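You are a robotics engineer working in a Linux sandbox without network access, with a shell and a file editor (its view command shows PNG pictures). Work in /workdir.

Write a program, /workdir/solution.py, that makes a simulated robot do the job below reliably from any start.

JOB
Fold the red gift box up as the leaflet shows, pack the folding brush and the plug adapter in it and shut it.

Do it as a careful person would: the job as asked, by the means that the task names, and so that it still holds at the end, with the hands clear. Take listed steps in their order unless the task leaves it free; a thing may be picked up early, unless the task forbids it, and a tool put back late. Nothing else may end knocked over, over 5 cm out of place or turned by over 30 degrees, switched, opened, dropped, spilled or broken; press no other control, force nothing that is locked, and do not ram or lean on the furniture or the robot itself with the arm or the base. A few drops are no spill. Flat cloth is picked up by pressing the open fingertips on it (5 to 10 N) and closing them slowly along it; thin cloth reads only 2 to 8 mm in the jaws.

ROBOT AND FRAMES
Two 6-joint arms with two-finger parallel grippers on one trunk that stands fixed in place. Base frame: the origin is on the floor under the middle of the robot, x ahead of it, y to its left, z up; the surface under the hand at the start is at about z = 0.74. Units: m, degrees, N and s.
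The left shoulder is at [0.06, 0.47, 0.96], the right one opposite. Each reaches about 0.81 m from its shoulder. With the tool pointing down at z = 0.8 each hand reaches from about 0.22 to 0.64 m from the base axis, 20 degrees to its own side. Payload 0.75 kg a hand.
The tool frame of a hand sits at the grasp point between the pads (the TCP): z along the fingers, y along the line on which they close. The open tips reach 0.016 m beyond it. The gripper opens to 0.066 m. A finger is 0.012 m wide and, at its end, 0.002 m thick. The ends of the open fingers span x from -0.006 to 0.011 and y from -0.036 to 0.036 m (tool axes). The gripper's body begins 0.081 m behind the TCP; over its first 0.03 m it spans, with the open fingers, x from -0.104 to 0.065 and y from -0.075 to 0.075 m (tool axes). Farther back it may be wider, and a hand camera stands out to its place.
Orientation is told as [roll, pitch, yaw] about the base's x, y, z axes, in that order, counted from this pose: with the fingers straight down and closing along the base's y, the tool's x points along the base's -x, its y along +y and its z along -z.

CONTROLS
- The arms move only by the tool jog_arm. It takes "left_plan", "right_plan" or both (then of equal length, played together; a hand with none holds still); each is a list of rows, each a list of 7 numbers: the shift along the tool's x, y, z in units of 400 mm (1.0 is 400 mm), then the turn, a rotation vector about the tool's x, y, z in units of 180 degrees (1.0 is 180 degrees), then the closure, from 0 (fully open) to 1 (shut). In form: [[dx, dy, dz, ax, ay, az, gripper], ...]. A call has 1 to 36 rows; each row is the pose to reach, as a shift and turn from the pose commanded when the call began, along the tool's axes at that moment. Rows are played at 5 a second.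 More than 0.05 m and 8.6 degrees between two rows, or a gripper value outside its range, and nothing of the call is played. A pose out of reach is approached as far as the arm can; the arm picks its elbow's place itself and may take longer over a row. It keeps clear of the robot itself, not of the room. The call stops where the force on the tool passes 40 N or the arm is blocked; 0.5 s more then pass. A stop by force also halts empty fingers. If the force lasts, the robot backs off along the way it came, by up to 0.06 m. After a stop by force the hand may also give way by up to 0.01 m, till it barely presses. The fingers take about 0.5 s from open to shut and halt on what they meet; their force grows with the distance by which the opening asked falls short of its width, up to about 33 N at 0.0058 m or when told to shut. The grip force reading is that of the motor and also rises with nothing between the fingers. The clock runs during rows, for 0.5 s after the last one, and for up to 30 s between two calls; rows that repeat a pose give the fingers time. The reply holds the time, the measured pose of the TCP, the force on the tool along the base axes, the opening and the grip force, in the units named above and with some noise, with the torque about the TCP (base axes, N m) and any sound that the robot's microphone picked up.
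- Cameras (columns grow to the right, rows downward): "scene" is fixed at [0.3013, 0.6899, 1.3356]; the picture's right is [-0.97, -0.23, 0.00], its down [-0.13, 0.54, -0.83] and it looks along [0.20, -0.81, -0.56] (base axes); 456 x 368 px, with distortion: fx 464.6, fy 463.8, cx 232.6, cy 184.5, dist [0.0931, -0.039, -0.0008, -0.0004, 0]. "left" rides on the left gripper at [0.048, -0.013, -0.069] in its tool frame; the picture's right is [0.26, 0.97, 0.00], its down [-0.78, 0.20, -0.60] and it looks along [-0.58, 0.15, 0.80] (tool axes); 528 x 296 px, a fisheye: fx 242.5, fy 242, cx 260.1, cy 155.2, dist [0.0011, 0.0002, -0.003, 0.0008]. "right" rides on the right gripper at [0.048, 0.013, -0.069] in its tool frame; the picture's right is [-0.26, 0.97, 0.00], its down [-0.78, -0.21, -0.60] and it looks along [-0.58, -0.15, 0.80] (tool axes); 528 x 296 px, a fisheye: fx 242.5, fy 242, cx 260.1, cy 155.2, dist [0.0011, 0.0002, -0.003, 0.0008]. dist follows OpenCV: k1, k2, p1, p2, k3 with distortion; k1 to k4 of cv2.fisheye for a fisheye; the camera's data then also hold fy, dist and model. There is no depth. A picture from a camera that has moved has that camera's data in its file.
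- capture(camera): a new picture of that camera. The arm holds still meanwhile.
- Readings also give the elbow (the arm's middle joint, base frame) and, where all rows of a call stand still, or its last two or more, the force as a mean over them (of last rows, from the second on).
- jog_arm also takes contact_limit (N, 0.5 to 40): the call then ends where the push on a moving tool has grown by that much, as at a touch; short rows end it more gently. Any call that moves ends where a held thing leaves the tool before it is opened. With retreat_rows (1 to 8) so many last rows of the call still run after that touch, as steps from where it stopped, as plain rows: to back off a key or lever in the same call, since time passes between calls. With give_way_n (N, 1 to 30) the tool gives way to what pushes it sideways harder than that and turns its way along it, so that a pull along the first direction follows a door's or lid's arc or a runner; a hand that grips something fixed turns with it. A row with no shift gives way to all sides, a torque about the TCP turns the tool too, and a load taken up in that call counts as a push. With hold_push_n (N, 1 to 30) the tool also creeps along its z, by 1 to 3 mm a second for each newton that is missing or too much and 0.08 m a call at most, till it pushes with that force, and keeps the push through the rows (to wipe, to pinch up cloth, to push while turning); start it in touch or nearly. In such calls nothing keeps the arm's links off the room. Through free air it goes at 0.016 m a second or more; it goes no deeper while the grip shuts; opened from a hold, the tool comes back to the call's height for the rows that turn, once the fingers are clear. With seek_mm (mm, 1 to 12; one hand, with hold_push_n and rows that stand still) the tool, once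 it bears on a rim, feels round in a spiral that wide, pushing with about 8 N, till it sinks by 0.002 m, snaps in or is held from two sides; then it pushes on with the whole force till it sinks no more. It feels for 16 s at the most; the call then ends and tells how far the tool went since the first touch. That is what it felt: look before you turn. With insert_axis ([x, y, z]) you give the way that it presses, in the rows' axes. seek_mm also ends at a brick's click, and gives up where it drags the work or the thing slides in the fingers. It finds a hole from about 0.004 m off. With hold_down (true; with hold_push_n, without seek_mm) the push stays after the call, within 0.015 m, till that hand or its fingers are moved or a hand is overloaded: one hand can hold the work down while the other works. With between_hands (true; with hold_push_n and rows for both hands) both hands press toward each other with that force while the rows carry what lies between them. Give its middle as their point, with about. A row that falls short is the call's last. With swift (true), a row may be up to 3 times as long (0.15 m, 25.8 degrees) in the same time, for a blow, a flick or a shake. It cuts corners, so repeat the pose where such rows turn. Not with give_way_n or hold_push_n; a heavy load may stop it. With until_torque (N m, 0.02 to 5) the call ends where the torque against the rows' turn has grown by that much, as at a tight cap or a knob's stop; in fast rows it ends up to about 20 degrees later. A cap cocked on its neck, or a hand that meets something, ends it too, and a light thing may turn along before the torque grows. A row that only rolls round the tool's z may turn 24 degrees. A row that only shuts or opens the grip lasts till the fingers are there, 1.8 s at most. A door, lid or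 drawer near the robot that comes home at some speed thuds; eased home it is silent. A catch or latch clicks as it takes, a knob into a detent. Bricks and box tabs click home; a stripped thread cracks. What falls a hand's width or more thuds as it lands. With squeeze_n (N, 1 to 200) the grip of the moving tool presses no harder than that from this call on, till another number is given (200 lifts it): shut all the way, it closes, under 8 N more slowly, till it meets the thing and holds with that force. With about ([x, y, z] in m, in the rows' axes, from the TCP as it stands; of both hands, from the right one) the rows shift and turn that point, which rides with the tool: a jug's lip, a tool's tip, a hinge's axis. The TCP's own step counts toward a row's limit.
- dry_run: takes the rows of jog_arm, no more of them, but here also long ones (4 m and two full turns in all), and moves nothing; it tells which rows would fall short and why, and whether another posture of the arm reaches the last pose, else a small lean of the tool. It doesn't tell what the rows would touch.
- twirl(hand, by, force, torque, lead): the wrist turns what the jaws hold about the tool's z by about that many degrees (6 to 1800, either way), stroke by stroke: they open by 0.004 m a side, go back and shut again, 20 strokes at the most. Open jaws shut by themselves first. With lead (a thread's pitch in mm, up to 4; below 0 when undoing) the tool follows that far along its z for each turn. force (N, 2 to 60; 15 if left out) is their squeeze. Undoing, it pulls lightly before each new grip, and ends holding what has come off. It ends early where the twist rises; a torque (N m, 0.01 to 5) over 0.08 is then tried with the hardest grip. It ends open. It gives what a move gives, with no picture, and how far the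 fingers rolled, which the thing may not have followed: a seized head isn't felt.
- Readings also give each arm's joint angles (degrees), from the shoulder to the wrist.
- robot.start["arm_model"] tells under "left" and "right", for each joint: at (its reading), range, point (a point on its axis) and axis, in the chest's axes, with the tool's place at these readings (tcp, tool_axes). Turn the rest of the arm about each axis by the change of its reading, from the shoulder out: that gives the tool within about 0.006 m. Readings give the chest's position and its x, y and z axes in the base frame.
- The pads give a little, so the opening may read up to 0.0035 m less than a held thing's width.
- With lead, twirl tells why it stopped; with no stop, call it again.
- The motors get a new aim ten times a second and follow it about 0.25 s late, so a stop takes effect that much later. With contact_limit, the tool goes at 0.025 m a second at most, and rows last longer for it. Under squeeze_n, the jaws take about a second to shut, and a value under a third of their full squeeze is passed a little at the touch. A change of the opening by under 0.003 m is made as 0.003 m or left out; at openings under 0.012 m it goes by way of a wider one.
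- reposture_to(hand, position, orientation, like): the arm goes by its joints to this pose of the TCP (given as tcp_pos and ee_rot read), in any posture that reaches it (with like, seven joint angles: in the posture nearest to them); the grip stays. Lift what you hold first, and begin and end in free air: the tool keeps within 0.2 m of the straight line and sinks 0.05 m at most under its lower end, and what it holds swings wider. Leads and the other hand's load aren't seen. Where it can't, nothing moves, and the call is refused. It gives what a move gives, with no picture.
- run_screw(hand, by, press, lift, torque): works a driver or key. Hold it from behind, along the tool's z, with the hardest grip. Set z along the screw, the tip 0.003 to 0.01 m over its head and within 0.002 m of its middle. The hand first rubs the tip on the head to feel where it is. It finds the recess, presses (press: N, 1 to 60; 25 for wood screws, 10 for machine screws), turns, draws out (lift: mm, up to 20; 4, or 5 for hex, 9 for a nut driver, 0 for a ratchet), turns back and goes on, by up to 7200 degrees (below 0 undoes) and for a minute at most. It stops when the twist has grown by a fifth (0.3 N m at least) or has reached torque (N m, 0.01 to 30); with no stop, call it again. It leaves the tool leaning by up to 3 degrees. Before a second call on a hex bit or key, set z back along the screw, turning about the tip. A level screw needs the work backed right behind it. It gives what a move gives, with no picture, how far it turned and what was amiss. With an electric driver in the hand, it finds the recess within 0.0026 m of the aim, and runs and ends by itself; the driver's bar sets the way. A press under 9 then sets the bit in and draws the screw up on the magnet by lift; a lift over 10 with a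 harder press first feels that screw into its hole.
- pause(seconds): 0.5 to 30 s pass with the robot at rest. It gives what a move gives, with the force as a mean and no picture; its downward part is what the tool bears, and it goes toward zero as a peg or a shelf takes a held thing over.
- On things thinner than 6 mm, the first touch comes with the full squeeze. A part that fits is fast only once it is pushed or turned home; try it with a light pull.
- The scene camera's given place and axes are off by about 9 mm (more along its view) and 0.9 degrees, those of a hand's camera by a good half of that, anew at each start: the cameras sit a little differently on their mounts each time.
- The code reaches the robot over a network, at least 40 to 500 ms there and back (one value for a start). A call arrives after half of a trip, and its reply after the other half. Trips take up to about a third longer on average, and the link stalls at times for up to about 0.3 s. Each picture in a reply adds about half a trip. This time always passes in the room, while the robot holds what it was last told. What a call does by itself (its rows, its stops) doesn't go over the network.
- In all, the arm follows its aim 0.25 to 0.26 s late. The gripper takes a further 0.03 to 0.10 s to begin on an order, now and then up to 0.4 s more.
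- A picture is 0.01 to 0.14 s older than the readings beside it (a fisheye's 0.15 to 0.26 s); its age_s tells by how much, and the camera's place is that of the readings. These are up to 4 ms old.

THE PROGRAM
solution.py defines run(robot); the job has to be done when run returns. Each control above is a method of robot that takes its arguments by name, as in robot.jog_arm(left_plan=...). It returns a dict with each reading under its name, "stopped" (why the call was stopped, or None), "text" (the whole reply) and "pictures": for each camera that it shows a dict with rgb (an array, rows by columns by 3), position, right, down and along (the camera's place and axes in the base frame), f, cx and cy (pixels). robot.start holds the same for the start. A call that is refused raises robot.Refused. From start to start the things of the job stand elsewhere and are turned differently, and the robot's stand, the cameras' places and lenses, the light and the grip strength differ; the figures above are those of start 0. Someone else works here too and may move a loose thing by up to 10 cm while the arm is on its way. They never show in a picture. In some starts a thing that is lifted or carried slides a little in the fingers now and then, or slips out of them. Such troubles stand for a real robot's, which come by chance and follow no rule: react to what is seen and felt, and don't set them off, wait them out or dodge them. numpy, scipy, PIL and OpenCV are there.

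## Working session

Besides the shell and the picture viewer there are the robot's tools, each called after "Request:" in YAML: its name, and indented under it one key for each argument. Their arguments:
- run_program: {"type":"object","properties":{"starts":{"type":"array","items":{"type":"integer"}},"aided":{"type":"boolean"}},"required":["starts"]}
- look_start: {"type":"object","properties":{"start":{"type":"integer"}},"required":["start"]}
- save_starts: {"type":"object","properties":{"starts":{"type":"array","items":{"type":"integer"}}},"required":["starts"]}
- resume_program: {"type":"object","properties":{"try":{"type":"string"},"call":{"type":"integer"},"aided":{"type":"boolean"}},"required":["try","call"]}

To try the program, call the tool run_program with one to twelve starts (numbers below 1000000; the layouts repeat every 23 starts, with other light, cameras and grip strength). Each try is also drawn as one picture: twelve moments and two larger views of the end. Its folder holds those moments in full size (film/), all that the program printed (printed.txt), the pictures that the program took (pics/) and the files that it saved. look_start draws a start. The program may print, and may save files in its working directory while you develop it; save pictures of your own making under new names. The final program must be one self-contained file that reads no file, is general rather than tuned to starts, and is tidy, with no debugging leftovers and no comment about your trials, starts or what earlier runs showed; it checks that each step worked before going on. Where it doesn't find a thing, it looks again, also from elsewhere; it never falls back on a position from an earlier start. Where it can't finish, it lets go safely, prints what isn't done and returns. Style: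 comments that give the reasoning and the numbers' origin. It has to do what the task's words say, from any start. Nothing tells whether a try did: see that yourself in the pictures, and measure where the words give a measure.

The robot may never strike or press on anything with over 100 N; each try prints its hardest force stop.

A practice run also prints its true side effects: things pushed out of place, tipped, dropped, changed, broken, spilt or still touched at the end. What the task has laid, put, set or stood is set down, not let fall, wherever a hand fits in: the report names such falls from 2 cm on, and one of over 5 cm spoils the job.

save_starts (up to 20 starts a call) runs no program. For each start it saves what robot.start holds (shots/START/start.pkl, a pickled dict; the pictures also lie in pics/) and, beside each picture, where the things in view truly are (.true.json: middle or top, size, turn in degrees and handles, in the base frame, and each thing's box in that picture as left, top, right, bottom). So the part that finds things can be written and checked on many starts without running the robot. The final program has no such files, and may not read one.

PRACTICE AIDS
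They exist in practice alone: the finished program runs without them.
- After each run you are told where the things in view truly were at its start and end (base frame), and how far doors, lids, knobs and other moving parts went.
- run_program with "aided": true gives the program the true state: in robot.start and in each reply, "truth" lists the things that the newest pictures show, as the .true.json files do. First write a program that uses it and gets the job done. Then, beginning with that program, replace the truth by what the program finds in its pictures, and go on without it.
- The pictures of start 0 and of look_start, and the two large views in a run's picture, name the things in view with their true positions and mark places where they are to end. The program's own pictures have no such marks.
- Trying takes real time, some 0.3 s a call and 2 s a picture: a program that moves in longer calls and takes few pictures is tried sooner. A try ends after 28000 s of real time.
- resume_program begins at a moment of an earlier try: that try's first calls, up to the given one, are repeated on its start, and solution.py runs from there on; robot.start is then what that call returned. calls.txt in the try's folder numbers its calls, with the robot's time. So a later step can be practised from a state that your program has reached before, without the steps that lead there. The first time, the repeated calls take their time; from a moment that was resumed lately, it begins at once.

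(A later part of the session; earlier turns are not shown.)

```bash
cd /workdir; tail -26 runs/083_start8/dev.txt | cut -c1-200; cat src/station.py src/box.py
```

```text
817      l off -3,9,-6 tips -15.0,97.6,84.4 -21.7,36.4,78.3 F 4,7,0 gap 61.9 (482 83 87.9) lid=27 flap=43 RW~72 LW=65
818      l off -2,9,-6 tips -15.0,95.0,81.8 -21.3,34.2,72.0 F 4,7,-0 gap 61.9 (482 83 87.9) lid=27 flap=43 RW~72 LW=65
819      l off -2,9,-6 tips -15.5,91.4,77.7 -21.8,30.8,67.2 F 4,6,0 gap 61.9 (482 83 87.9) lid=27 flap=43 RW~72 LW=65
820      l off 0,1,-0 tips -14.0,84.2,113.7 -19.5,19.3,103.4 F 0,1,-3 gap 66.0 (482 83 87.9) lid=27 flap=43 RW~72 LW=65
821      l off -0,1,0 tips 3.8,77.3,148.7 -1.7,12.4,138.6 F 0,2,-3 gap 66.0 (482 83 88.0) lid=27 flap=43 RW=72 LW=65
822      r off 1,-1,1 tips -61.0,166.2,90.5 -65.4,118.9,127.1 F 7,-2,-2 gap 60.0 (481 83 88.3) back=4 lid=27 flap=43 RW=72 LW=64
840 look 0.298 0.298 0.168 0.168 0.245 0.245 0.238 0.238 0.256 0.256 0.209 0.209 (404 51 83.0) back=90 lid=75 flap=100 RS=93 RW=90 LW=90 | err -76 -32 -5.3 lid+48 flap+57 back+86 RW+18 LW+26 RS+4
Traceback (most recent call last):
  File "/workdir/devlib.py", line 2306, in run
    try: body(b,robot.start['time_s']>0.5)
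         ~~~~^^^^^^^^^^^^^^^^^^^^^^^^^^^^^
  File "/workdir/devlib.py", line 2310, in body
    b.verbose=True; chain(b,resumed,12)
                    ~~~~~^^^^^^^^^^^^^^
  File "/workdir/devlib.py", line 2301, in chain
    print('==',k,what); b.persist(step,names,done); b.stage=k+1; b.mark('s%d'%(k+1))
                        ~~~~~~~~~^^^^^^^^^^^^^^^^^
  File "/workdir/devlib.py", line 1517, in persist
    self.look()
    ~~~~~~~~~^^
  File "/workdir/devlib.py", line 2277, in look
    try: super().look()
         ~~~~~~~~~~~~^^
  File "/workdir/devlib.py", line 1153, in look
    raise Trouble("the box does not look as it should")
devlib.Trouble: the box does not look as it should


# ------------------------------------------------ where and how to do a step
# The arms reach only parts of the blank, so each step offers its ways as paths in the box's
# frame, and the box is moved when none of them can be followed where it lies.

# `shared` picks the poses during which the other hand holds the box; `rising` names the panels
# that leave the table; `suits` may rule out arms and places.
Way = namedtuple("Way", "choice poses gap shared rising suits", defaults=[slice(None), (), lambda arm, frame: True])
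Plan = namedtuple("Plan", "merit arm way hold")
ENOUGH, PLENTY = 6, 20            # degrees or mm to spare along a way


def straddle(hinge, roll, gap, spin, out=0, along=0, up=0):
    """One fingertip at a crease and the other `gap` farther out, rolled up about the first."""
    return (hinge @ move(out, along, up) @ turn(1, -roll) @ turn(2, -90 * spin) @ DOWN
            @ move(0, spin * gap / 2, 0) @ FINGERTIP)


def pressing(place, heading, tilt, spin, gap):
    """The fingertips down on a place (mm), the hand leaning back from `heading`."""
    T = move(*place) @ turn(2, heading) @ turn(1, -tilt) @ DOWN @ turn(2, spin) @ FINGERTIP
    return move(0, 0, place[2] - 1000 * apply(T, np.vstack(hand_parts(gap)[:2]))[:, 2].min()) @ T


def raised(box):
    """Points on the card that stands off the table."""
    points = box.points()
    return points[points[:, 2] > 0.008]


def off_stand(frames, points):
    """Distance (mm) of card from the robot's stand, which overhangs the table: only flat card fits under it."""
    return 1000 * (apply(frames, points)[..., 0].min(-1, initial=1) - STAND[0])


def holds(box, places, gap, tilts=(12, 22, 32)):
    """Ways to press the blank down at one of the places, clear of its walls."""
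    walls, ways = raised(box), []
    for place, heading, tilt, spin in product(places, range(0, 360, 15), tilts, (0, 180)):
        T = pressing((*place, CARD), heading, tilt, spin, gap)
        poses = np.array([T @ move(0, 0, -30), T])
        if hand_distance(poses, gap, walls).min() > 4:
            ways.append(Way(None, poses, gap))
    return ways


def wall_grips(box):
    """Ways to pinch a standing wall from above: over it, around it and shut on it."""
    ways = []
    for name, spin in product(SIDES + ["front"] * int(box.locked), (1, -1)):
        thick, lean = 10 if name == "front" else CARD, 57 * np.cos(np.radians(box[name]))
        inside, gap = min(lean, 0) + CARD / 2 - thick - 8, abs(lean) + thick + 16
        poses = np.array([straddle(box.hinge(name), 0, gap, spin, inside, up=up) for up in (70, 12)]
                         + [straddle(box.hinge(name), 0, thick, spin, CARD / 2 - thick, up=12)])
        if box[name] > 55 and hand_distance(poses, gap, box.points(family("lid"))).min() > 10:
            ways.append(Way(name, poses, gap))
    return ways


def partners(way, offers):
    """The other hand's offers that keep clear of a way: the ways, their poses and their distances."""
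    if offers is None:
        return None
    poses = np.array([offer.poses for offer in offers])
    hand = apply(way.poses[way.shared], hand_points(way.gap)).reshape(-1, 3)
    room = np.array([hand_distance(offer.poses[-1], offer.gap, hand) for offer in offers])
    keep = np.flatnonzero(room > 5)
    return [offers[k] for k in keep], poses[keep], room[keep]


class Worker(Bench):
    """Chooses among ways, moves the box to suit them, and has the moves that all steps share."""

    holder = None                 # the arm that last held the box down
    berth = 4                     # mm by which the card is to pass other things

    def ease(self, arm, T, gap, scenery):
        """What the arm has to spare along true poses: to its limits, the stand, the table's edge and things."""
        q = arm.ik(T)
        slack = arm.slack(q)
        if slack < 0:
            return slack
        return min(slack, arm.off_stand(q, gap).min() + 5, 1000 * (T[:, 1, 3].min() - self.edge) - 15,
                   hand_distance(T, gap, scenery).min() - 4)

    def plan(self, frame, options, scenery):
        """The best arm, way and hold with the box at `frame`, or None."""
        best = Plan(0, None, None, None)
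        for arm, (way, offers) in product(self.arms, options):
            ease = min(self.ease(arm, frame @ way.poses, way.gap, scenery), PLENTY)
            if ease < ENOUGH or off_stand(frame, self.box.points(way.rising)) < 0 or not way.suits(arm, frame):
                continue
            if offers is None:
                best = max(best, Plan(ease + PLENTY, arm, way, None), key=lambda plan: plan.merit)
                continue
            other, (hold_ways, poses, room) = self.other(arm), offers
            joints, room = other.ik(frame @ poses), np.minimum(room, PLENTY)
            slack = np.minimum(other.slack(joints), ease)
            bounds = (slack + room) * (slack >= ENOUGH)
            for k in np.argsort(-bounds)[:8]:
                if bounds[k] > best.merit:
                    hold = hold_ways[k]
                    both = min(ease, self.ease(other, frame @ hold.poses, hold.gap, scenery))
                    links = np.vstack(other.parts(joints[k, -1], hold.gap)[-2:])
                    free = np.all(arm.clearance(arm.ik(frame @ way.poses[way.shared]), way.gap, links) > 10)
                    if free and both >= ENOUGH and both + room[k] > best.merit:
                        best = Plan(both + room[k], arm, way, hold)
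        return best if best.arm else None

    def better_place(self, options, scenery):
        """The box's pose that weighs best the way there against what is then to spare, or None."""
        box, distance = self.box, distance_map(scenery)
        card = box.points()
        low = card[card[:, 2] < 0.07]
        walls = card[(card[:, 2] > 0.008) & (card[:, 2] < STAND[1] - TABLE)]

        def margin(frames):
            points = apply(frames, low)
            # Flat panels may jut 25 mm over the table's edge, and reach 65 mm under the stand.
            return np.min([distance[cells_of(points)].min(-1) - self.berth,
                           1000 * (points[..., 1].min(-1) - self.edge) + 25,
                           off_stand(frames, low) + 65, off_stand(frames, walls)], 0)

        # A flat blank can be dragged but not turned: the fingertips have too little leverage on it.
        yaws = range(-180, 180, 10) if wall_grips(box) else [box["yaw"]]
        x, y, yaw = np.array(list(product(range(250, 460, 15), range(-290, 200, 20), yaws))).T
        degrees = np.abs(wrap(yaw - box["yaw"]))
        cost = np.hypot(x - box["x"], y - box["y"]) / 25 + degrees / (10 if box.locked else 4)
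        places, now = box.but(x=x, y=y, yaw=yaw).pose, min(margin(box.pose), 0)
        best = -np.inf, None
        for batch in np.array_split(np.argsort(cost), 60):
            if 2 * PLENTY - cost[batch[0]] < best[0]:
                break
            room = margin(places[batch])
            batch, room = batch[room > 0], room[room > 0]
            slack = np.max([arm.slack(arm.ik(places[batch, None] @ way.poses))
                            * (off_stand(places[batch], box.points(way.rising)[::2]) > 6)
                            for arm, (way, _) in product(self.arms, options)], 0)
            for k, spare, price in zip(batch, slack, cost[batch] + np.maximum(15 - room, 0) / 3):
                if spare >= ENOUGH + 2 and min(spare, PLENTY) + PLENTY - price > best[0]:
                    plan = self.plan(places[k], options, scenery)
                    if (plan and plan.merit - price > best[0]
                            and margin(polyline([box.pose, places[k]], 0.005, 1)).min() > now - 1):
                        best = plan.merit - price, places[k]
        return best[1]

    def shift_box(self, goal, scenery):
        """Slide the box toward a pose, as far as one grip goes: by a wall or, while flat, by pressing on it."""
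        path, best = polyline([self.box.pose, goal], 0.012, 3), ((1, 0),)
        for grips in (wall_grips(self.box), holds(self.box, [(0, 0), (0, 185)][:1 + (not self.box["back"])], 66, (12,))):
            for arm, grip in product(self.arms, grips):
                if self.ease(arm, path[0] @ grip.poses, grip.gap, scenery) > 2:
                    eases = np.array([self.ease(arm, F @ grip.poses, grip.gap, scenery) for F in path] + [0])
                    count = np.argmax(eases <= 2)
                    best = max(best, ((count, eases[:count].min()), arm, grip), key=lambda entry: entry[0])
            if best[0][0] > 1:
                break
        else:
            raise Trouble("the box cannot be taken hold of to move it")
        (count, _), arm, grip = best
        self.clear_for(arm, path[:count] @ grip.poses[-1], grip.gap)
        self.approach(arm, grip.poses[0], grip.gap)
        self.work(arm, grip.poses[1])
        F = path[count - 1]
        if grip.choice:
            if self.grip(arm, self.box.pose @ grip.poses[2], 15) < 1.2:
                raise Trouble("the wall was missed")
            try:
                self.go(arm, *path[1:count] @ grip.poses[2], hold=2)
            finally:
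                if apart(arm.now, F @ grip.poses[2])[0] > 0.006:
                    self.berth += 8       # it has run into something that the survey made too small
                self.box = self.box.at(arm.now @ inv(grip.poses[2]))
        else:
            # Fingertips slip on card unless they press hard, and then they lag: so they also push ahead.
            self.go(arm, arm.goal, push=8, hold=1)
            ahead = (F @ grip.poses[1] - arm.goal)[:3, 3]
            self.go(arm, *path[1:count] @ grip.poses[1], push=3.5 * unit(ahead) - 8 * Z, degrees=3, hold=2)
            self.box = self.box.at(F)
        self.release(arm, grip.gap, self.box.pose @ grip.poses[1])
        self.leave(arm, self.box.pose @ grip.poses[0])
        if not grip.choice:
            self.look()

    def station(self, ways, offers=None):
        """Choose an arm and one of the ways, and for the other arm one of the offers; move the box if need be."""
        options = [(way, partners(way, offers)) for way in ways]
        options = [(way, offers) for way, offers in options if offers is None or offers[0]]
        for _ in range(7):
            scenery = self.scenery()
            plan = self.plan(self.box.pose, options, scenery)
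            if plan:
                self.clear_for(plan.arm, self.box.pose @ plan.way.poses, plan.way.gap)
                return plan.arm, plan.way.choice, plan.hold
            if (goal := self.better_place(options, scenery)) is not None:
                self.shift_box(goal, scenery)
            elif (goal := self.better_place(options, self.standing)) is not None:
                make_room(self, apply(polyline([self.box.pose, goal], 0.012, 3), self.box.points()))
            else:
                break
        raise Trouble("the box cannot be got to where the next step is within reach")

    # ---- shared moves

    def clear_for(self, arm, poses, gap):
        """Send the other hand away if it is near this arm's path."""
        other, q = self.other(arm), arm.ik(poses)
        if not other.busy and hand_distance(other.goal, other.gap, np.vstack([np.vstack(arm.parts(k, gap)) for k in q])) < 40:
            self.park(other)

    def work(self, arm, *poses, **how):
        """Follow poses in the box's frame."""
        self.go(arm, *self.box.pose @ np.array(poses), **how)

    def approach(self, arm, T, gap):
        """Come to a pose in the box's frame and, unless the other hand has the box, make sure it is there."""
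        self.reach(arm, self.box.pose @ T, gap)
        arm.busy = True
        if not self.other(arm).busy:
            self.glance(arm)

    def hold(self, arm, way, force):
        self.holder = arm
        self.approach(arm, way.poses[0], way.gap)
        self.work(arm, way.poses[1], step=0.008)
        self.go(arm, arm.goal, push=force, hold=1)

    def grip(self, arm, T, squeeze, push=0.0):
        """Shut the fingers with that force (N) till they go no farther. Gives the opening."""
        for _ in range(6):
            before = arm.gap
            self.go(arm, T, gap=0, push=push, hold=4, squeeze_n=squeeze)
            if abs(arm.gap - before) < 1.5 or arm.gap < 4:
                break
        return arm.gap

    def release(self, arm, gap, T=None):
        if abs(arm.gap - gap) > 3:
            self.go(arm, arm.goal if T is None else T, gap=gap, hold=5, squeeze_n=200)

    def leave(self, arm, T=None):
        """Draw the hand off, by default along its fingers."""
        self.go(arm, arm.goal @ move(0, 0, -40) if T is None else T)
        arm.busy = False

    def anchor(self, arm, T):
        """The hand has drawn the blank along, and stands at that pose in its frame."""
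        shift = 1000 * (arm.now - self.box.pose @ T)[:, 3]
        self.box = self.box.but(x=self.box["x"] + shift[0], y=self.box["y"] + shift[1])

    def back_off(self):
        """After trouble: let go of the card and get the hands off it."""
        for arm in sorted(self.arms, key=lambda arm: arm is self.holder):
            moves = [lambda: self.release(arm, min(arm.gap + 16, 66)), lambda: self.leave(arm),
                     lambda: self.go(arm, move(0, 0, 40) @ arm.goal)]
            for step in moves * arm.busy:
                try:
                    step()
                except Trouble:
                    pass
            arm.busy = False

    def persist(self, step, names, done):
        """Repeat a step, which sees to one of the names, until a look shows all of them done."""
        failures = 0
        while todo := [name for name in names if not done(name)]:
            if failures > 3:
                raise Trouble(f"it did not work with: {', '.join(todo)}".replace("_", " "))
            try:
                step(self, todo)
            except Trouble as trouble:
                print(f"Starting the step over: {trouble}.")
                self.back_off()
            self.look()
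            failures += not any(map(done, todo))


# ----------------------------------------------------------------- the box
# The box's frame has its origin on the table under the middle of the base and +y toward
# the lid. Sizes are in mm, measured on pictures of the flat blank.

CARD = 3.0
Panel = namedtuple("Panel", "parent heading distance corners")


def blank_panels():
    """Each panel hangs on a crease that lies `distance` from the origin, toward `heading`."""
    def whole(*half):
        return np.array(half + tuple((-x, y) for x, y in half[::-1]), float)

    panels = {
        "base": Panel(None, 0, 0, whole((91.5, -66.5), (91.5, 66.5))),
        "front": Panel("base", -90, 66.5, whole((92, -123.5), (92, -66.5))),
        "rim": Panel("front", -90, 123.5, whole((88.8, -130.5), (89, -123.5))),
        "inner": Panel("rim", -90, 130.5, whole((33, -187), (34.5, -190), (65, -190), (66.5, -187),
                                                (86.5, -187), (88.8, -130.5))),
        "back": Panel("base", 90, 66.5, whole((92, 66.5), (92, 123.8))),
        "lid": Panel("back", 90, 123.8, whole((88, 123.8), (88, 246.6))),
        "flap": Panel("lid", 90, 246.6, whole((82, 246.6), (70.5, 295))),
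    }
    side = np.array([(91.5, -63.2), (148.5, -63.2), (148.5, 63.2), (91.5, 63.2)])
    ear = np.array([(94.5, 63.2), (146.5, 63.2), (146.5, 104.3), (137, 122.5), (94.5, 122.5)])
    wing = np.array([(87, 128.3), (96, 130), (107, 137), (117, 148), (127, 163), (137, 182), (137, 221.5),
                     (87, 239.8)])
    for name, k, heading in (("right", 1, 0), ("left", -1, 180)):
        panels[f"{name}_side"] = Panel("base", heading, 91.5, side * (k, 1))
        panels[f"{name}_front_ear"] = Panel(f"{name}_side", -90, 63.2, ear * (k, -1))
        panels[f"{name}_back_ear"] = Panel(f"{name}_side", 90, 63.2, ear * (k, 1))
        panels[f"{name}_wing"] = Panel("lid", heading, 87, wing * (k, 1))
    return panels


PANELS = blank_panels()
SIDES, EARS, WINGS = ([name for name in PANELS if name.endswith(kind)] for kind in ("side", "ear", "wing"))
CREASES = {name: turn(2, p.heading) @ move(p.distance, 0, CARD / 2) for name, p in PANELS.items()}


def family(name):
    """A panel and all that hang on it."""
    return [name] + [other for child, panel in PANELS.items() if panel.parent == name for other in family(child)]


def border(corners, step):
    """Points along a polygon, with the direction in which it goes on from each."""
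    points, ways = [], []
    for a, b in zip(corners, np.roll(corners, -1, 0)):
        n = int(np.ceil(np.linalg.norm(b - a) / step))
        points += list(np.linspace(a, b, n, endpoint=False))
        ways += [unit(b - a)] * n
    return np.array(points), np.array(ways)


def face(corners, step=12):
    """Points (m) all over a panel, in the middle of the card."""
    ticks = [np.arange(a + step / 2, b - step / 3, step) for a, b in zip(corners.min(0), corners.max(0))]
    grid = np.stack(np.meshgrid(*ticks), -1).reshape(-1, 2)
    inside = [cv2.pointPolygonTest(corners.astype(np.float32), p.tolist(), False) > 0 for p in grid]
    flat = np.vstack([border(corners, 8)[0], grid[np.array(inside, bool)]])
    return np.c_[flat, np.full(len(flat), CARD / 2)] / 1000


FACES = {name: face(panel.corners) for name, panel in PANELS.items()}


class Box(dict):
    """The box's place (x, y in mm, yaw) and the angles of its creases; arrays give stacks of poses."""

    def __missing__(self, name):
        return 0.0

    def but(self, **changes):
        return Box(self, **changes)

    def at(self, T):
        return self.but(x=1000 * T[0, 3], y=1000 * T[1, 3], yaw=np.degrees(np.arctan2(T[1, 0], T[0, 0])))

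    @property
    def pose(self):
        return move(self["x"], self["y"], 1000 * TABLE) @ turn(2, self["yaw"])

    @property
    def locked(self):
        """Whether the inner wall's tabs are home: without them the front wall sinks back to 57 degrees."""
        return self["front"] > 84

    def frames(self):
        """For each panel the motion that takes it from the flat blank to its place in the box's frame."""
        frames = {"base": np.eye(4)}
        for name, panel in list(PANELS.items())[1:]:
            frames[name] = frames[panel.parent] @ CREASES[name] @ turn(1, -self[name]) @ inv(CREASES[name])
        return frames

    def point(self, name, *flat):
        return apply(self.frames()[name], mm(*flat))

    def hinge(self, name):
        """Frame on the parent's inner face at a crease: x out across it, y along it, z up."""
        return self.frames()[PANELS[name].parent] @ CREASES[name] @ move(0, 0, CARD / 2)

    def points(self, names=PANELS):
        frames = self.frames()
        return np.vstack([apply(frames[name], FACES[name]) for name in names] + [np.zeros((0, 3))])


FLAT = Box()
```

View /workdir/runs/083_start8/film.png

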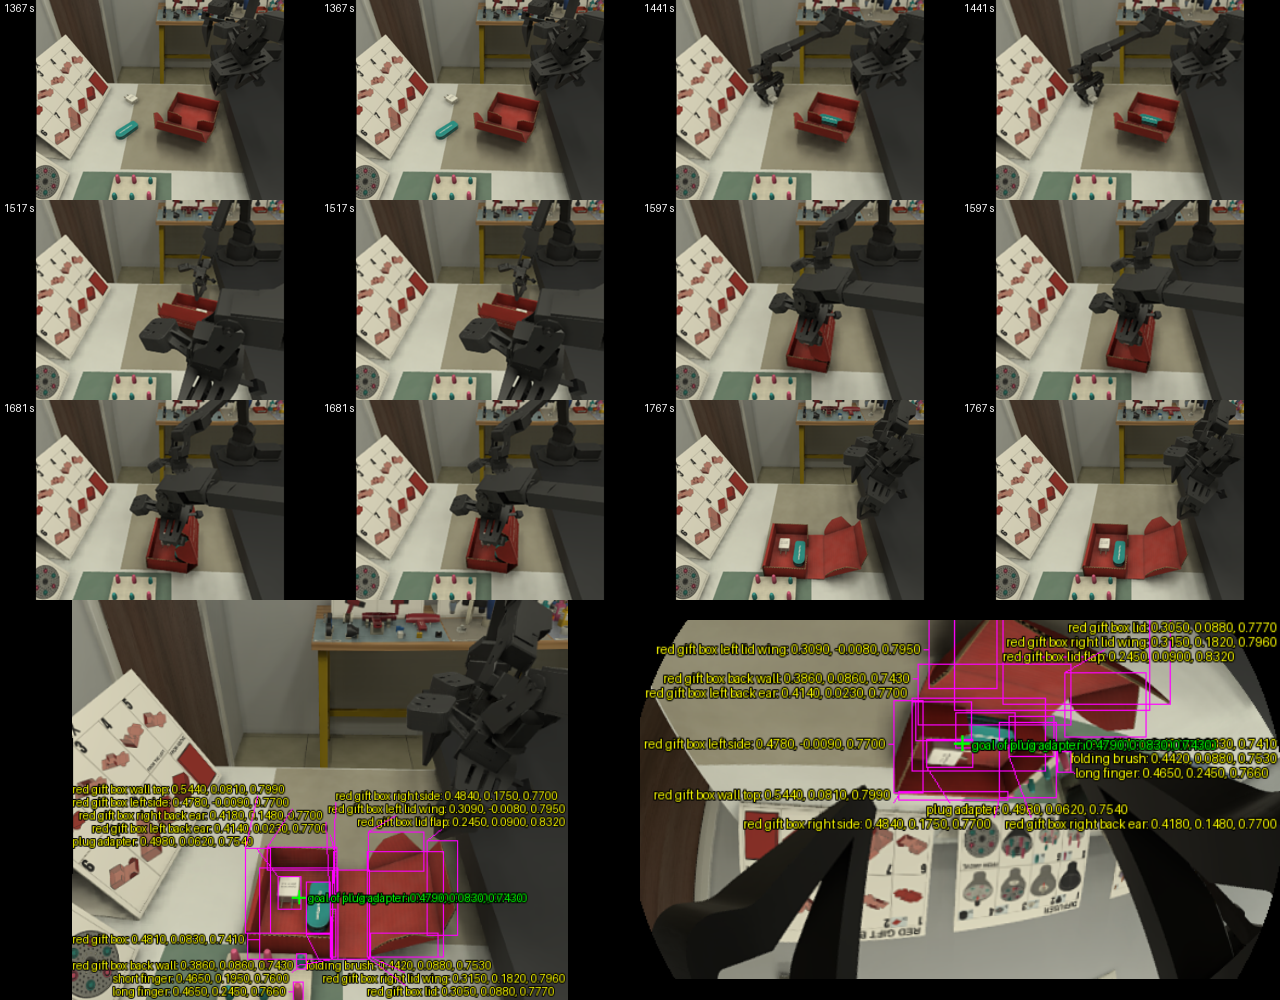

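```bash
cd /workdir; ls runs/063_start8; tail -42 runs/063_start8/dev.txt | cut -c1-200; grep -n "^def " exp2.py
```

```text
calls.txt
ck_stop_533.pkl
ck_tucked_551.pkl
devlib_used.py
film
film.png
log.pkl
pics
printed.txt
solution.py
1:def body(b,resumed):tail: cannot open 'runs/063_start8/dev.txt' for reading: No such file or directory
```

```bash
cd /workdir; cat src/arm.py src/bench.py
```

```text
# -------------------------------------------------------------------- arms

class Trouble(Exception):
    """A step did not go as planned."""


DOWN = turn(1, 180)
LINKS = 0.3059, 0.3, 0.2          # upper arm, forearm, wrist to TCP (arm_model)
KINK = np.radians(11.31)          # the upper arm's bend: its angle less the shoulder's reading
LIMITS = np.radians([[-175, -92.7, -9.3, -175, -105, -175], [175, 81.3, 166.7, 175, 126, 175]])
STIFFNESS = np.degrees([0.9, 4.6, 4.0, 0.6, 0.65, 0.18])  # N m / rad, from pressing on the table
JOINTS = [0, 1, 3, 4, 5, 6]       # of the seven readings; the third never moves


class Arm:
    """Kinematics and servo model of one arm.

    `err` holds what the readings don't know: the base's turn and shift (6), the joints'
    zero errors (6) and the camera's mount (6). Poses that include it are called true.
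    """

    def __init__(self, hand, start):
        self.hand = hand
        self.mirror = np.array([-1, 1, 1, -1, 1, -1]) if hand == "left" else np.ones(6)
        self.kink = np.array([0, KINK, -KINK, 0, 0, 0])
        self.shoulder = np.add(start["arm_model"][hand]["point"][1], start["chest position"])
        self.err = np.zeros(18)
        self.update(start)
        self.mount = inv(self.read) @ camera_pose(start["pictures"][hand])
        self.command = self.read      # the pose last commanded
        self.aim = self.q             # the joints that command is to give
        self.sense = np.zeros(6)      # the way each joint last moved
        self.closure = 0.0
        self.load = None              # the held item's middle in the tool frame, and its half sizes (mm)
        self.busy = False             # at work, and not to be sent out of the way

    def update(self, reply):
        R = Rotation.from_euler("xyz", reply[self.hand + "_ee_rot"], degrees=True).as_matrix()
        self.read = pose(R, reply[self.hand + "_tcp_pos"]) @ DOWN
        q = np.radians(reply[self.hand + "_joint angles"])[JOINTS] * self.mirror + self.kink
        self.q = self.refine(q, self.read)
        self.gap = 1000 * reply[self.hand + "_finger_gap"]
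        self.force = np.array(reply.get(self.hand + "_mean force", reply[self.hand + "_force"]))

    def chain(self, q, err):
        """Frames after each joint, and the tool's."""
        q = np.asarray(q) + err[6:12]
        T, frames = pose(p=self.shoulder) @ twist(err), []
        for i, (axis, length) in enumerate(zip((2, 1, 1, 2, 1, 2), (0, 0, LINKS[0], LINKS[1], 0, 0))):
            T = T @ pose(p=length * Z) @ about(axis, q[..., i])
            frames.append(T)
        return frames + [T @ pose(p=LINKS[2] * Z)]

    def fk(self, q, err=None):
        return self.chain(q, self.err if err is None else err)[-1]

    def nominal(self, q):
        return self.fk(q, np.zeros(18))

    def axes(self, q):
        """Origins and axes of the joints, and the tool's pose."""
        frames = self.chain(q, np.zeros(18))
        axes = [T[:3, k] for T, k in zip(frames, (2, 1, 1, 2, 1, 2))]
        return np.array(frames)[:6, :3, 3], np.array(axes), frames[-1]

    def refine(self, q, read):
        """The joint readings are rounded to 0.1 degrees; the pose reading is finer."""
        at, axes, T = self.axes(q)
        J = np.vstack([np.cross(axes, T[:3, 3] - at).T, 0.1 * axes.T])
        e = np.r_[read[:3, 3] - T[:3, 3], 0.1 * rotvec(read[:3, :3] @ T[:3, :3].T)]
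        return q + np.linalg.solve(J.T @ J + 1e-4 * np.eye(6), J.T @ e)

    def ik(self, T):
        """Joints for true poses, elbow up and wrist not flipped; NaN where out of reach."""
        T = inv(pose(p=self.shoulder) @ twist(self.err)) @ T
        x, y, z = np.moveaxis(T[..., :3, 3] - LINKS[2] * T[..., :3, 2], -1, 0)
        a, b = LINKS[:2]
        cos = (x * x + y * y + z * z - a * a - b * b) / (2 * a * b)
        bend = np.arccos(np.where(np.abs(cos) < 1, cos, np.nan))
        waist = np.arctan2(y, x)
        lift = np.arctan2(np.hypot(x, y), z) - np.arctan2(b * np.sin(bend), a + b * np.cos(bend))
        M = about(1, -lift - bend) @ about(2, -waist) @ T
        wrist = [np.arctan2(M[..., 1, 2], M[..., 0, 2]), np.arccos(np.clip(M[..., 2, 2], -1, 1)),
                 np.arctan2(M[..., 2, 1], -M[..., 2, 0])]
        return np.stack([waist, lift, bend] + wrist, -1) - self.err[6:12]

    def slack(self, q):
        """Degrees left along a joint path (last but one axis) to a limit or a singular posture."""
        room = np.degrees(np.minimum(q - LIMITS[0], LIMITS[1] - q))
        room[..., 1] *= 2         # a degree at the shoulder is worth more than one at the wrist
        room[..., 2] = np.minimum(room[..., 2], np.degrees(q[..., 2]) - 15)
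        room[..., 4] = np.minimum(room[..., 4], np.degrees(q[..., 4]) - 8)
        jump = np.abs(np.diff(q, axis=-2)).max((-1, -2), initial=0) > 2.2
        return np.where(jump, -99, np.nan_to_num(room, nan=-99).min((-1, -2)))

    @property
    def now(self):
        return self.fk(self.q)

    @property
    def goal(self):
        return self.fk(self.aim)

    @property
    def empty(self):
        return self.gap < 66 * (1 - self.closure) + 1.5

    def heading(self, points):
        """The direction (degrees) from the shoulder to points."""
        x, y, _ = np.moveaxis(points - self.shoulder, -1, 0)
        return np.degrees(np.arctan2(y, x))

    def camera(self, q, err=None):
        err = self.err if err is None else err
        return self.fk(q, err) @ self.mount @ twist(err[12:])

    def parts(self, q, gap):
        """Points that span the hand's parts, the forearm and the upper arm."""
        frames = self.chain(q, self.err)
        return [apply(frames[-1], p) for p in hand_parts(gap)] + [apply(frames[i], LINK_POINTS) for i in (2, 1)]

    def off_stand(self, q, gap):
        """Distance (mm) of the hand from the limit at the robot's stand, which goes by the readings."""
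        hand = apply(self.nominal(q), hand_points(gap))
        return 1000 * np.maximum(hand[..., 0] - STAND[0], hand[..., 2] - STAND[1]).min(-1)

    def clearance(self, q, gap, points):
        """Least distance (mm) of hand, load and forearm from the points and the stand, for each posture."""
        frames = self.chain(q, self.err)
        p = apply(inv(frames[2]), points)
        p[..., 2] -= np.clip(p[..., 2], 0, LINKS[1])
        forearm = 1000 * np.linalg.norm(p, axis=-1).min(-1, initial=1) - 45
        # The stand's limit has its own margin, so it weighs less than real things.
        stand = self.off_stand(q, gap)
        stand = np.where(stand > 0, 10 + 3 * stand, stand)
        distances = [hand_distance(frames[-1], gap, points), forearm, stand]
        if self.load:
            outside = 1000 * np.abs(apply(inv(frames[-1] @ self.load[0]), points)) - self.load[1]
            distances.append(block(*np.moveaxis(outside, -1, 0)).min(-1))
        return np.min(distances, 0)

    def lead(self, q, push):
        """The command that brings the soft joints to q and has them push with that force (N).

        Each joint sags under the links' weight and trails its command by a friction band;
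        masses and bands were fitted to free moves.
        """
        at, axes, T = self.axes(q)
        weight = np.zeros(6)
        for mass, centre, n in ((0.8, (at[1] + at[2]) / 2, 2), (0.75, (at[2] + at[4]) / 2, 4),
                                (0.75, apply(T, mm(-15, 0, -120)), 6), (0.1, apply(T, mm(0, 0, -148)), 5)):
            weight[:n] += np.sum(axes[:n] * np.cross(centre - at[:n], -9.81 * mass * Z), 1)
        sag = np.radians([0, 0.158, 0.18, 0.65, 0.45, 0]) * weight
        band = np.radians([0.26, 0.13 + 0.08 * abs(weight[1]), 0.45, 0.12, 0.09, 0.22])
        self.sense = np.clip(self.sense + (q - self.aim) / np.radians(0.08), -1, 1)
        self.aim = q
        return q - sag + self.sense * band + np.cross(axes, T[:3, 3] - at) @ push / STIFFNESS


def closure_for(gap):
    return float(np.clip(1 - gap / 66, 0, 1))


class Body:
    """Plays paths of true poses on the robot and takes pictures."""

    def __init__(self, robot):
        self.robot = robot
        self.arms = [Arm(hand, robot.start) for hand in ("left", "right")]
        self.reply = robot.start
        self.clicks = 0           # how many have been heard

    def call(self, control, **arguments):
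        try:
            reply = getattr(self.robot, control)(**arguments)
        except self.robot.Refused as refusal:
            raise Trouble(f"{control} was refused: {refusal}")
        self.clicks += "".join(re.findall("heard:.*", reply["text"])).count("click")
        if "left_tcp_pos" in reply:
            self.reply = reply
            for arm in self.arms:
                arm.update(reply)
        return reply

    def sync(self, arm, q):
        """Go to joints q close by. Rows are relative to the last command; this makes it known exactly."""
        q = arm.lead(q, np.zeros(3))
        T = arm.nominal(q)
        like = np.zeros(7)
        like[JOINTS] = np.degrees((q - arm.kink) * arm.mirror)
        angles = Rotation.from_matrix((T @ DOWN)[:3, :3]).as_euler("xyz", degrees=True)
        self.call("reposture_to", hand=arm.hand, position=T[:3, 3].tolist(), orientation=angles.tolist(),
                  like=like.tolist())
        arm.command = T

    def play(self, arm, joints, gap=None, push=0.0, hold=0, **options):
        self.together([(arm, joints, gap, push)], hold, **options)

    def together(self, tracks, hold=0, **options):
        """Play equally long tracks (arm, joints, gaps in mm, push in N: downward or a vector)."""
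        arms, paths = [track[0] for track in tracks], []
        for arm, joints, gap, push in tracks:
            gaps = np.broadcast_to(66 * (1 - arm.closure) if gap is None else gap, len(joints))
            push = -push * Z if np.isscalar(push) else push
            paths.append([(arm.nominal(arm.lead(q, push)), closure_for(g)) for q, g in zip(joints, gaps)])
        rows, last = [], [arm.command for arm in arms]
        for goals in zip(*paths):
            n = max(len(polyline([A, B], 0.048, 8.3)) - 1 for A, (B, _) in zip(last, goals))
            rows += [[(between(A, B, k / n), c) for A, (B, c) in zip(last, goals)] for k in range(1, n + 1)]
            last = [B for B, _ in goals]
        rows += rows[-1:] * hold
        while rows:
            plans = {arm.hand + "_plan": [] for arm in arms}
            for row in rows[:36]:
                for arm, (T, closure) in zip(arms, row):
                    D = inv(arm.command) @ T
                    plans[arm.hand + "_plan"].append([*D[:3, 3] / 0.4, *rotvec(D[:3, :3]) / np.pi, closure])
            stopped = self.call("jog_arm", **{k: np.array(v).tolist() for k, v in plans.items()}, **options)["stopped"]
            for arm, (T, closure) in zip(arms, row):
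                arm.command, arm.closure = arm.read if stopped else T, closure
            # Card that snaps over between the fingers ends a call as a lost load would; then the rest follows.
            snapped = re.search(r"row (\d+).*left the tool", stopped or "")
            if stopped and (not snapped or any(arm.load for arm in arms)):
                for arm in arms:
                    arm.aim = arm.q
                raise Trouble(f"the arm was stopped: {stopped}")
            rows = rows[min(int(snapped[1]), len(rows) - 1) if snapped else 36:]

    def go(self, arm, *poses, step=0.015, degrees=5, **how):
        """Follow straight pieces through true poses."""
        joints = arm.ik(polyline([arm.goal, *poses], step, degrees))
        if arm.slack(joints) < -4:
            raise Trouble(f"the {arm.hand} arm cannot follow its path")
        self.play(arm, joints[1:], **how)

    def swing(self, arm, *postures, **how):
        """Go through postures along straight lines in joint space."""
        corners = [arm.aim, *postures]
        dense = np.vstack([np.linspace(a, b, int(np.abs(b - a).max() / 0.015) + 2) for a, b in zip(corners, postures)])
        poses, keep = arm.fk(dense), [0]
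        for i in range(1, len(dense)):
            d, a = apart(poses[keep[-1]], poses[i])
            if d > 0.03 or a > 6.5:
                keep.append(i)
        self.play(arm, np.vstack([dense[keep[1:]], postures[-1]]), **how)

    def wait(self, seconds):
        self.call("pause", seconds=seconds)

    def picture(self, arm=None):
        name = arm.hand if arm else "scene"
        pic = dict(self.call("capture", camera=name)["pictures"][name], arm=arm)
        if arm:
            pic.update(q=arm.refine(arm.q, camera_pose(pic) @ inv(arm.mount)), gap=arm.gap)
        return pic


# --------------------------------------------------------------- the bench

class Bench(Body):
    """The robot, with what it knows of the box and the room."""

    def __init__(self, robot):
        super().__init__(robot)
        self.box = None
        self.loose = []           # creases that were bent since the last look
        self.items = {}           # poses by name of those seen on the table
        self.packed = {}          # the same, in the box's frame, of those that lie well in it
        self.edge = -1.0          # y of the table's right edge
        # Until the table has been surveyed, anything on its far half may be 0.1 m high.
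        self.standing = standing_points(0.1 * (CELLS[..., 0] > 0.55))

    def other(self, arm):
        return self.arms[1 - self.arms.index(arm)]

    def scenery(self):
        """Points on what lies and stands around the box."""
        return np.vstack([self.standing] + [item_points(item, self.items[item.name])
                                            for item in ITEMS if item.name in self.items])

    def things(self, arm):
        """Points on all that this arm must not hit."""
        other = self.other(arm)
        card = [apply(self.box.pose, self.box.points())] if self.box else []
        return np.vstack(card + [self.scenery()] + other.parts(other.q, other.gap))

    def route(self, arm, goal, gap):
        """A way through free air: out in a straight line, across by the joints, in in a straight line."""
        things = self.things(arm)

        def exits(T, gap):
            for back, up in ((0, 0), (0, 50), (50, 0), (50, 50), (0, 110), (90, 0), (60, 110), (0, 170)):
                end = move(0, 0, up) @ T @ move(0, 0, -back)
                q = arm.ik(polyline([T, end], 0.015, 5))
                if arm.slack(q[1:]) > -2:
                    room = arm.clearance(q, gap, things)
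                    if room.min() > min(room[0], 8) - 1.5:
                        yield back + up, end, q[-1]

        ways = product(exits(arm.goal, arm.gap), list(exits(goal, gap)), (0, 70, 150))
        best = 8, None
        for (out, start, q0), (back, _, q1), rise in sorted(ways, key=lambda w: w[0][0] + w[1][0] + w[2]):
            middle = arm.ik(move(0, 0, rise) @ arm.fk((q0 + q1) / 2))
            q = np.vstack([np.linspace(q0, middle, 14), np.linspace(middle, q1, 14)])
            if not arm.slack(q) > -2:
                continue
            lowest = 1000 * (apply(arm.fk(q), hand_points(gap))[..., 2].min() - TABLE)
            room = min(arm.clearance(q, max(gap, arm.gap), things).min(), lowest + 10)
            if room > best[0]:
                best = room, ([start] if out else [], [middle, q1] if rise else [q1], [goal] if back else [])
            if room > 25:
                break
        return best[1]

    def reach(self, arm, goal, gap=None):
        """Bring the hand to a true pose, clear of everything; without a gap, its grip stays."""
        width = arm.gap if gap is None else gap
        way = self.route(arm, goal, width)
        if not way and not self.other(arm).busy and not arm.busy:
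            arm.busy = True
            try:
                self.park(self.other(arm))
            finally:
                arm.busy = False
            way = self.route(arm, goal, width)
        if not way:
            raise Trouble(f"the {arm.hand} arm has no free way")
        out, across, back = way
        if out:
            self.go(arm, *out)
        self.swing(arm, *across, gap=gap)
        self.sync(arm, arm.aim)
        if back:
            self.go(arm, *back, hold=1)

    # ---- looking

    def view(self, arm=None):
        pic = self.picture(arm)
        camera = arm.camera(pic["q"]) if arm else camera_pose(pic)
        return View(pic, camera, [part for arm in self.arms for part in arm.parts(arm.q, arm.gap)])

    def aim_camera(self, arm, target, distance=340, slope=40, veer=0):
        """Put the hand's camera that far (mm) from the target, looking down on it from its own side."""
        things, gap = self.things(arm), 66 if arm.empty else arm.gap
        changes = product((0, 50, 100, 160), (0, -12, 12, -24), (0, -20, 20, -40, 40))
        for farther, steeper, aside in sorted(changes, key=lambda c: c[0] / 3 + abs(c[1]) + abs(c[2]) * 0.7):
            # The clear part of the picture lies about 21 degrees off the fingers' axis.
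            T = (pose(p=target) @ turn(2, arm.heading(target) + veer + aside) @ turn(1, -slope - steeper)
                 @ move(0, 0, distance + farther) @ turn(1, 21) @ DOWN @ move(-48, 0, 69))
            q = arm.ik(T)[None]
            if arm.slack(q) > 5 and arm.clearance(q, gap, things)[0] > 40:
                if apart(T, arm.goal)[0] > 0.03 or apart(T, arm.goal)[1] > 8 or gap > arm.gap + 5:
                    self.reach(arm, T, None if arm.load else gap)
                return
        raise Trouble(f"the {arm.hand} hand has no place to look from")

    def overview(self, veer=0):
        """Both hands stand back and look at the box."""
        points = apply(self.box.pose, self.box.points())
        target = (points.min(0) + points.max(0)) / 2
        for arm in sorted(self.arms, key=lambda arm: np.linalg.norm(arm.goal[:3, 3] - target)):
            self.aim_camera(arm, target, veer=veer * np.sign(arm.shoulder[1]))
        return [self.view(arm) for arm in self.arms]

    def park(self, arm):
        """Out of the other arm's way."""
        side = np.sign(arm.shoulder[1])
        self.reach(arm, move(350, 380 * side, 1020) @ turn(2, -30 * side) @ DOWN)

    def expect(self, **angles):
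        """Take it that creases now stand at these angles, until the next look."""
        self.box = self.box.but(**angles)
        self.loose += [name for name in angles if name not in self.loose]

    def look(self):
        """See where the box is and how its loose creases stand; if that fails, from other sides too."""
        for veer in (0, -30, 25):
            views = self.overview(veer)
            box = see_box(views, self.box, self.loose)
            if mismatch(views, box) > 0.02:
                bent = [name for name in PANELS if self.box[name]]
                again = see_box(views, search_box(views, self.box, 140, 48)[0], bent)
                box = min(box, again, key=lambda box: mismatch(views, box))
            if mismatch(views, box) < 0.04:
                self.box, self.loose = box, []
                return
        raise Trouble("the box does not look as it should")

    def glance(self, arm):
        """A last look from just over the work: it takes out what is left of this arm's errors."""
        views = [self.view(arm)]
        box = see_box(views, self.box, self.loose, shift=3.5)
        if mismatch(views, box) > 0.1 or apart(box.pose, self.box.pose)[0] > 0.014:
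            raise Trouble("the box is not where it was")
        self.box = box

    def find_blank(self, veer):
        """Search the scene picture and, if that isn't enough, the hands' pictures from more and more places."""
        def search(views):
            return search_box(views, Box(x=380, y=-80, yaw=0), 300, 180)

        views = [self.view()]
        for y in (None, 0, -200, 200):
            if y is not None:
                for arm in self.arms:
                    self.aim_camera(arm, mm(380, y, 740), distance=400)
                views += [self.view(arm) for arm in self.arms] + [self.view()]
            box, share = search(views)
            if share > 0.35:
                self.box = box
                self.box, share = search(views + self.overview(veer))
                if share > 0.45:
                    return
        raise Trouble("the flat box was not found")

    def calibrate(self):
        """Find the blank and the arms' errors; anew if the blank was moved meanwhile."""
        for arm in self.arms:
            self.sync(arm, arm.q)
        for attempt, veer in enumerate((0, -30, 25, 0)):
            self.find_blank(veer)
            sights, views = {arm: [] for arm in self.arms}, []

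            def note(view):
                sight = sight_of(view, self.box)
                views.append(view)
                if sight:
                    sights[view.pic["arm"]].append(sight)
                    self.box, good = fit_errors(sights, self.box)
                    return good

            for view in self.overview():
                note(view)
            for arm in self.arms:
                self.park(self.other(arm))
                pic = views[self.arms.index(arm)].pic
                for q in telling_postures(arm, pic, self.box, self.things(arm), 10, attempt):
                    if self.route(arm, arm.fk(q), 66):
                        self.reach(arm, arm.fk(q), 66)
                        note(self.view(arm))
            last = self.overview()
            good = [note(view) for view in last][-1]
            for view in views:
                view.camera = view.pic["arm"].camera(view.pic["q"])
            before, after = (see_box(pair, self.box) for pair in (views[:2], last))
            shift, angle = apart(before.pose, after.pose)
            if good and min(good) >= 9 and shift < 0.003 and angle < 1:
                return views
        raise Trouble("the arms could not be calibrated")

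    def sweep(self, x):
        """Pictures of a strip across the table, x mm ahead."""
        views = []
        for arm in self.arms:
            side = np.sign(arm.shoulder[1])
            for y in (-190, -40, 110, 260):
                self.aim_camera(arm, mm(x, side * y, 740), distance=310, slope=35)
                views.append(self.view(arm))
        return views

    def note_item(self, item, views, allowed=True):
        """Search the table, short of the leaflets at its far edge. Tells whether the item was found."""
        x, y, _ = np.moveaxis(CELLS, -1, 0)
        allowed = allowed & (x > 0.15) & (x < 0.73) & (y > self.edge) & (distance_map(self.standing) > 12)
        T, score = find_item(item, views, allowed)
        if score > 0.38:
            self.items[item.name] = T
        return score > 0.38

    def survey(self, views):
        """Learn where the table ends and what is on it."""
        views = views[-2:] + self.sweep(580)
        self.edge = table_edge(views, self.box)
        self.standing = standing_points(neighbour_heights(views))
        for item in ITEMS:
            self.note_item(item, views)
```

```bash
cd /workdir; tail -32 runs/063_start8/printed.txt | cut -c1-220; grep -n "^def " runs/063_start8/devlib_used.py | tail -22; sed -n '/^def body/,$p' runs/063_start8/devlib_used.py | head -60
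```

```text
(0.3611 -0.0175 89.6) front=90 rim=81 inner~98 back=90 lid=60 flap=52 wingR~95 wingL=95
525 free l tip [ 77.5 -52.1 103. ] off [-0.2 -1.2  0.9] 0.4 F [4. 5. 1.] gap 63.8 (0.3592 -0.0174 89.5) front=90 rim=81 inner=98 back=90 lid=62 flap=52 wingR=89 wingL=88
route right 28 50 90 0
531 stop r tip [-31.1  45.5  69.8] off [1.4 1.7 1.1] 0.5 F [-5.1  3.6  3.8] gap 59.5 (0.3591 -0.0175 89.6) front=90 rim=81 inner=98 back=90 lid=62 flap=52 wingR=89 wingL=88
533 free l tip [ 78.5 -61.8 123.8] off [ 1.  -0.1 -0.9] 0.1 F [ 6.2  8.5 -1.1] gap 63.8 (0.3594 -0.0173 89.7) front=90 rim=81 inner=98 back=90 lid=62 flap=52 wingR=89 wingL=88
MARK stop 533
route left 52 50 50 0
539 (60, 70, 15, 33) l tip [ 21.2 -37.3 115.3] off [-0.  -2.2  3.4] 0.4 F [-6.7 -9.2 -0.5] gap 63.8 (0.3608 -0.0161 90.0) front=90 rim=81 inner=98 back=90 lid=61 flap=60 wingR=89 wingL=88
541 (60, 95, 5, 33) l tip [ 21.6 -25.4 101. ] off [ 1.  -1.5  3.5] 0.1 F [-5.3 -9.2 -0.7] gap 64.3 (0.3601 -0.0156 90.6) front=90 rim=81 inner=98 back=90 lid=62 flap=89 wingR=89 wingL=88
543 (60, 112, 2, 33) l tip [ 22.2 -20.3  94.6] off [ 2.  -4.7  3.3] 0.5 F [-3.9 -9.3  0.5] gap 64.3 (0.3594 -0.0152 91.1) front=90 rim=81 inner=98 back=90 lid=62 flap=100 wingR=88 wingL=88
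545 (63, 112, 0, 33) l tip [ 22.3 -17.9  84.1] off [ 2.  -0.8 -1.6] 0.5 F [4.5 0.9 3.2] gap 64.3 (0.3592 -0.0152 91.2) front=90 rim=81 inner=98 back=90 lid=68 flap=110 wingR=88 wingL=88
547 (66, 110, 0, 33) l tip [ 21.6 -18.9  79.3] off [ 1.7  0.4 -2.4] 0.6 F [4.6 3.1 3.2] gap 64.3 (0.3593 -0.0149 91.3) front=90 rim=81 inner=98 back=89 lid=71 flap=110 wingR=88 wingL=88
549 (71, 104, 0, 28) l tip [ 21.5 -20.3  74.6] off [ 1.6  3.  -2.5] 0.7 F [6.3 4.3 4.5] gap 64.3 (0.3593 -0.0150 91.3) front=90 rim=81 inner=98 back=90 lid=72 flap=108 wingR=88 wingL=88
551 off l tip [ 19.6 -24.5 106.9] off [ 0.9 -1.8 -0.4] 0.2 F [ 1.3  0.3 -2.6] gap 63.8 (0.3602 -0.0142 92.1) front=90 rim=81 inner=98 back=88 lid=71 flap=98 wingR=88 wingL=88
MARK tucked 551
route right 37 50 0 0
route left 29 0 50 0
560 80 l tip [  9.2 -37.   80.2] off [ 0.7  4.4 -6.1] 1.1 F [5.6 4.9 2.9] gap 0.0 (0.3604 -0.0142 92.2) front=90 rim=81 inner=98 back=88 lid=84 flap=94 wingR=88 wingL=88
562 86 l tip [  9.9 -39.   69.3] off [ 1.2  3.4 -5.8] 1.1 F [3.5 3.4 2.4] gap 0.0 (0.3614 -0.0143 92.1) front=90 rim=81 inner=98 back=88 lid=89 flap=90 wingR=88 wingL=88
564 90 l tip [  9.6 -39.8  63.1] off [ 0.6  2.8 -4.5] 0.9 F [-1.2 -0.7  3.4] gap 0.0 (0.3618 -0.0145 92.0) front=90 rim=81 inner=98 back=88 lid=92 flap=88 wingR=88 wingL=88
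566 92 l tip [  9.6 -39.8  60.2] off [ 0.6  2.9 -3.6] 0.8 F [-0.9  0.4  5.1] gap 0.0 (0.3618 -0.0145 92.0) front=90 rim=82 inner=98 back=89 lid=94 flap=86 wingR=88 wingL=88
route left 54 50 0 0
572 end l tip [346.6  19.5 244.4] off [1.4 0.7 0.4] 0.3 F [-2.  -2.5  0.3] gap 0.0 (0.3617 -0.0142 92.1) front~90 rim=83 inner~98 back~88 lid=94 flap~85 wingR=88 wingL=88
751:def corner_cup(B,back,lid,spin,phi=65,g=28,emin=40,emax=85,x=0):
756:def wing_cup(B,k,back,lid,wing,spin,d=92,w=25,g=45,rho=36,off=0,top=158):
763:def wingtip(B,k,back,lid,wing,d=88,w=27,off=0,tilt=72,az=15,spin=0):
766:def rewing(b,a,name,goal=121):
777:def crease_lid(b):
788:def raise_back(b,k):
800:def corner_cup(B,back,lid,phi,spin,g=26,emin=40,emax=80,x=0):
805:def crease_lid(b):
815:def flapcup(B,k,back,lid,rho,spin,phi=54,s=8,g=64,xu=47.5,up=0):
819:def two_tips(U,W,ahead,spin):
823:def lidcup(B,k,back,lid,out,spin,az=0,phi=54,s=8,d=88,n=36,xu=47.5,xw=86,up=0,g=64):
829:def light_crease(b,keys=((30,0),(65,0),(88,0),(88,20),(80,32),(66,50))):
838:def _grid(poly,step=12):
843:def card_points(box,names=PANELS):
845:def reach(b,a,T,gap=None):
859:def away(b,a):
861:def light_crease(b,keys=((30,0),(65,0),(88,0),(89,18),(89,32),(78,42),(68,50))):
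870:def tuck(B,lid,phi,over,lean,spin,x=15,s=33,g=62,off=0):
877:def backstop(B,y,tilt,az,spin,x=-10):
880:def reach(b,a,T,gap=None):
904:def backcup(B,lid,lean,spin,x=-35,d=48,g=60,y=68,up=0):
908:def body(b,resumed):
def body(b,resumed):
    L,R=b.arms
    B=b.true; print(brief(B)); phi=B.v['flap']
    def P(k,*q,**v): return lidcup(B,k,*q,-k,15,phi=phi,**v)
    both(b,[[P(k,90,63,o) for o in(5,11,17,22)] for k in(1,-1)],hold=1)
    b.go(R,P(-1,90,63,22,up=25)); b.tell(L,'free')
    reach(b,R,backcup(B,62,20,-1,d=53,up=12),60); b.go(R,backcup(B,62,20,-1,d=53),step=.004,hold=1); b.picture(); b.tell(R,'stop')
    b.go(L,P(1,90,63,22,up=25)); b.picture(); b.tell(L,'free'); b.mark('stop')
    B=b.true
    def P(l,f,o,s=33,**v): return tuck(B,l,f,o,28,1,s=s,x=20,**v)
    keys=[(60,45,25,33),(60,70,15,33),(60,95,5,33),(60,112,2,33),(63,112,0,33),(66,110,0,33),(71,104,0,28)]
    reach(b,L,P(*keys[0],off=4),62)
    for k0,k1 in zip(keys,keys[1:]):
        b.go(L,*[P(*q) for q in np.linspace(k0,k1,6)[1:]],hold=1,push=(2*B.F[:3,1]*(k1[1]>80)-3*Z*(k1[2]<1))); b.picture(); b.tell(L,str(k1))
    b.go(L,move(0,0,30)@L.goal,gap=66); b.picture(); b.tell(L,'off'); b.mark('tucked')
    away(b,R); B=b.true
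    def Q(l): return poke(L,apply(B.copy(lid=l).frames()['lid'],mm(15,123.8+108,0)),28)
    b.go(L,move(0,0,20)@L.goal,gap=0); reach(b,L,Q(B.v['lid']-5),0)
    for l in(80,86,90,92):
        b.go(L,Q(l),push=4,step=.004,hold=2); b.picture(); b.tell(L,str(l))
    b.wait(5); away(b,L); b.wait(20); b.picture(); b.tell(L,'end')
```

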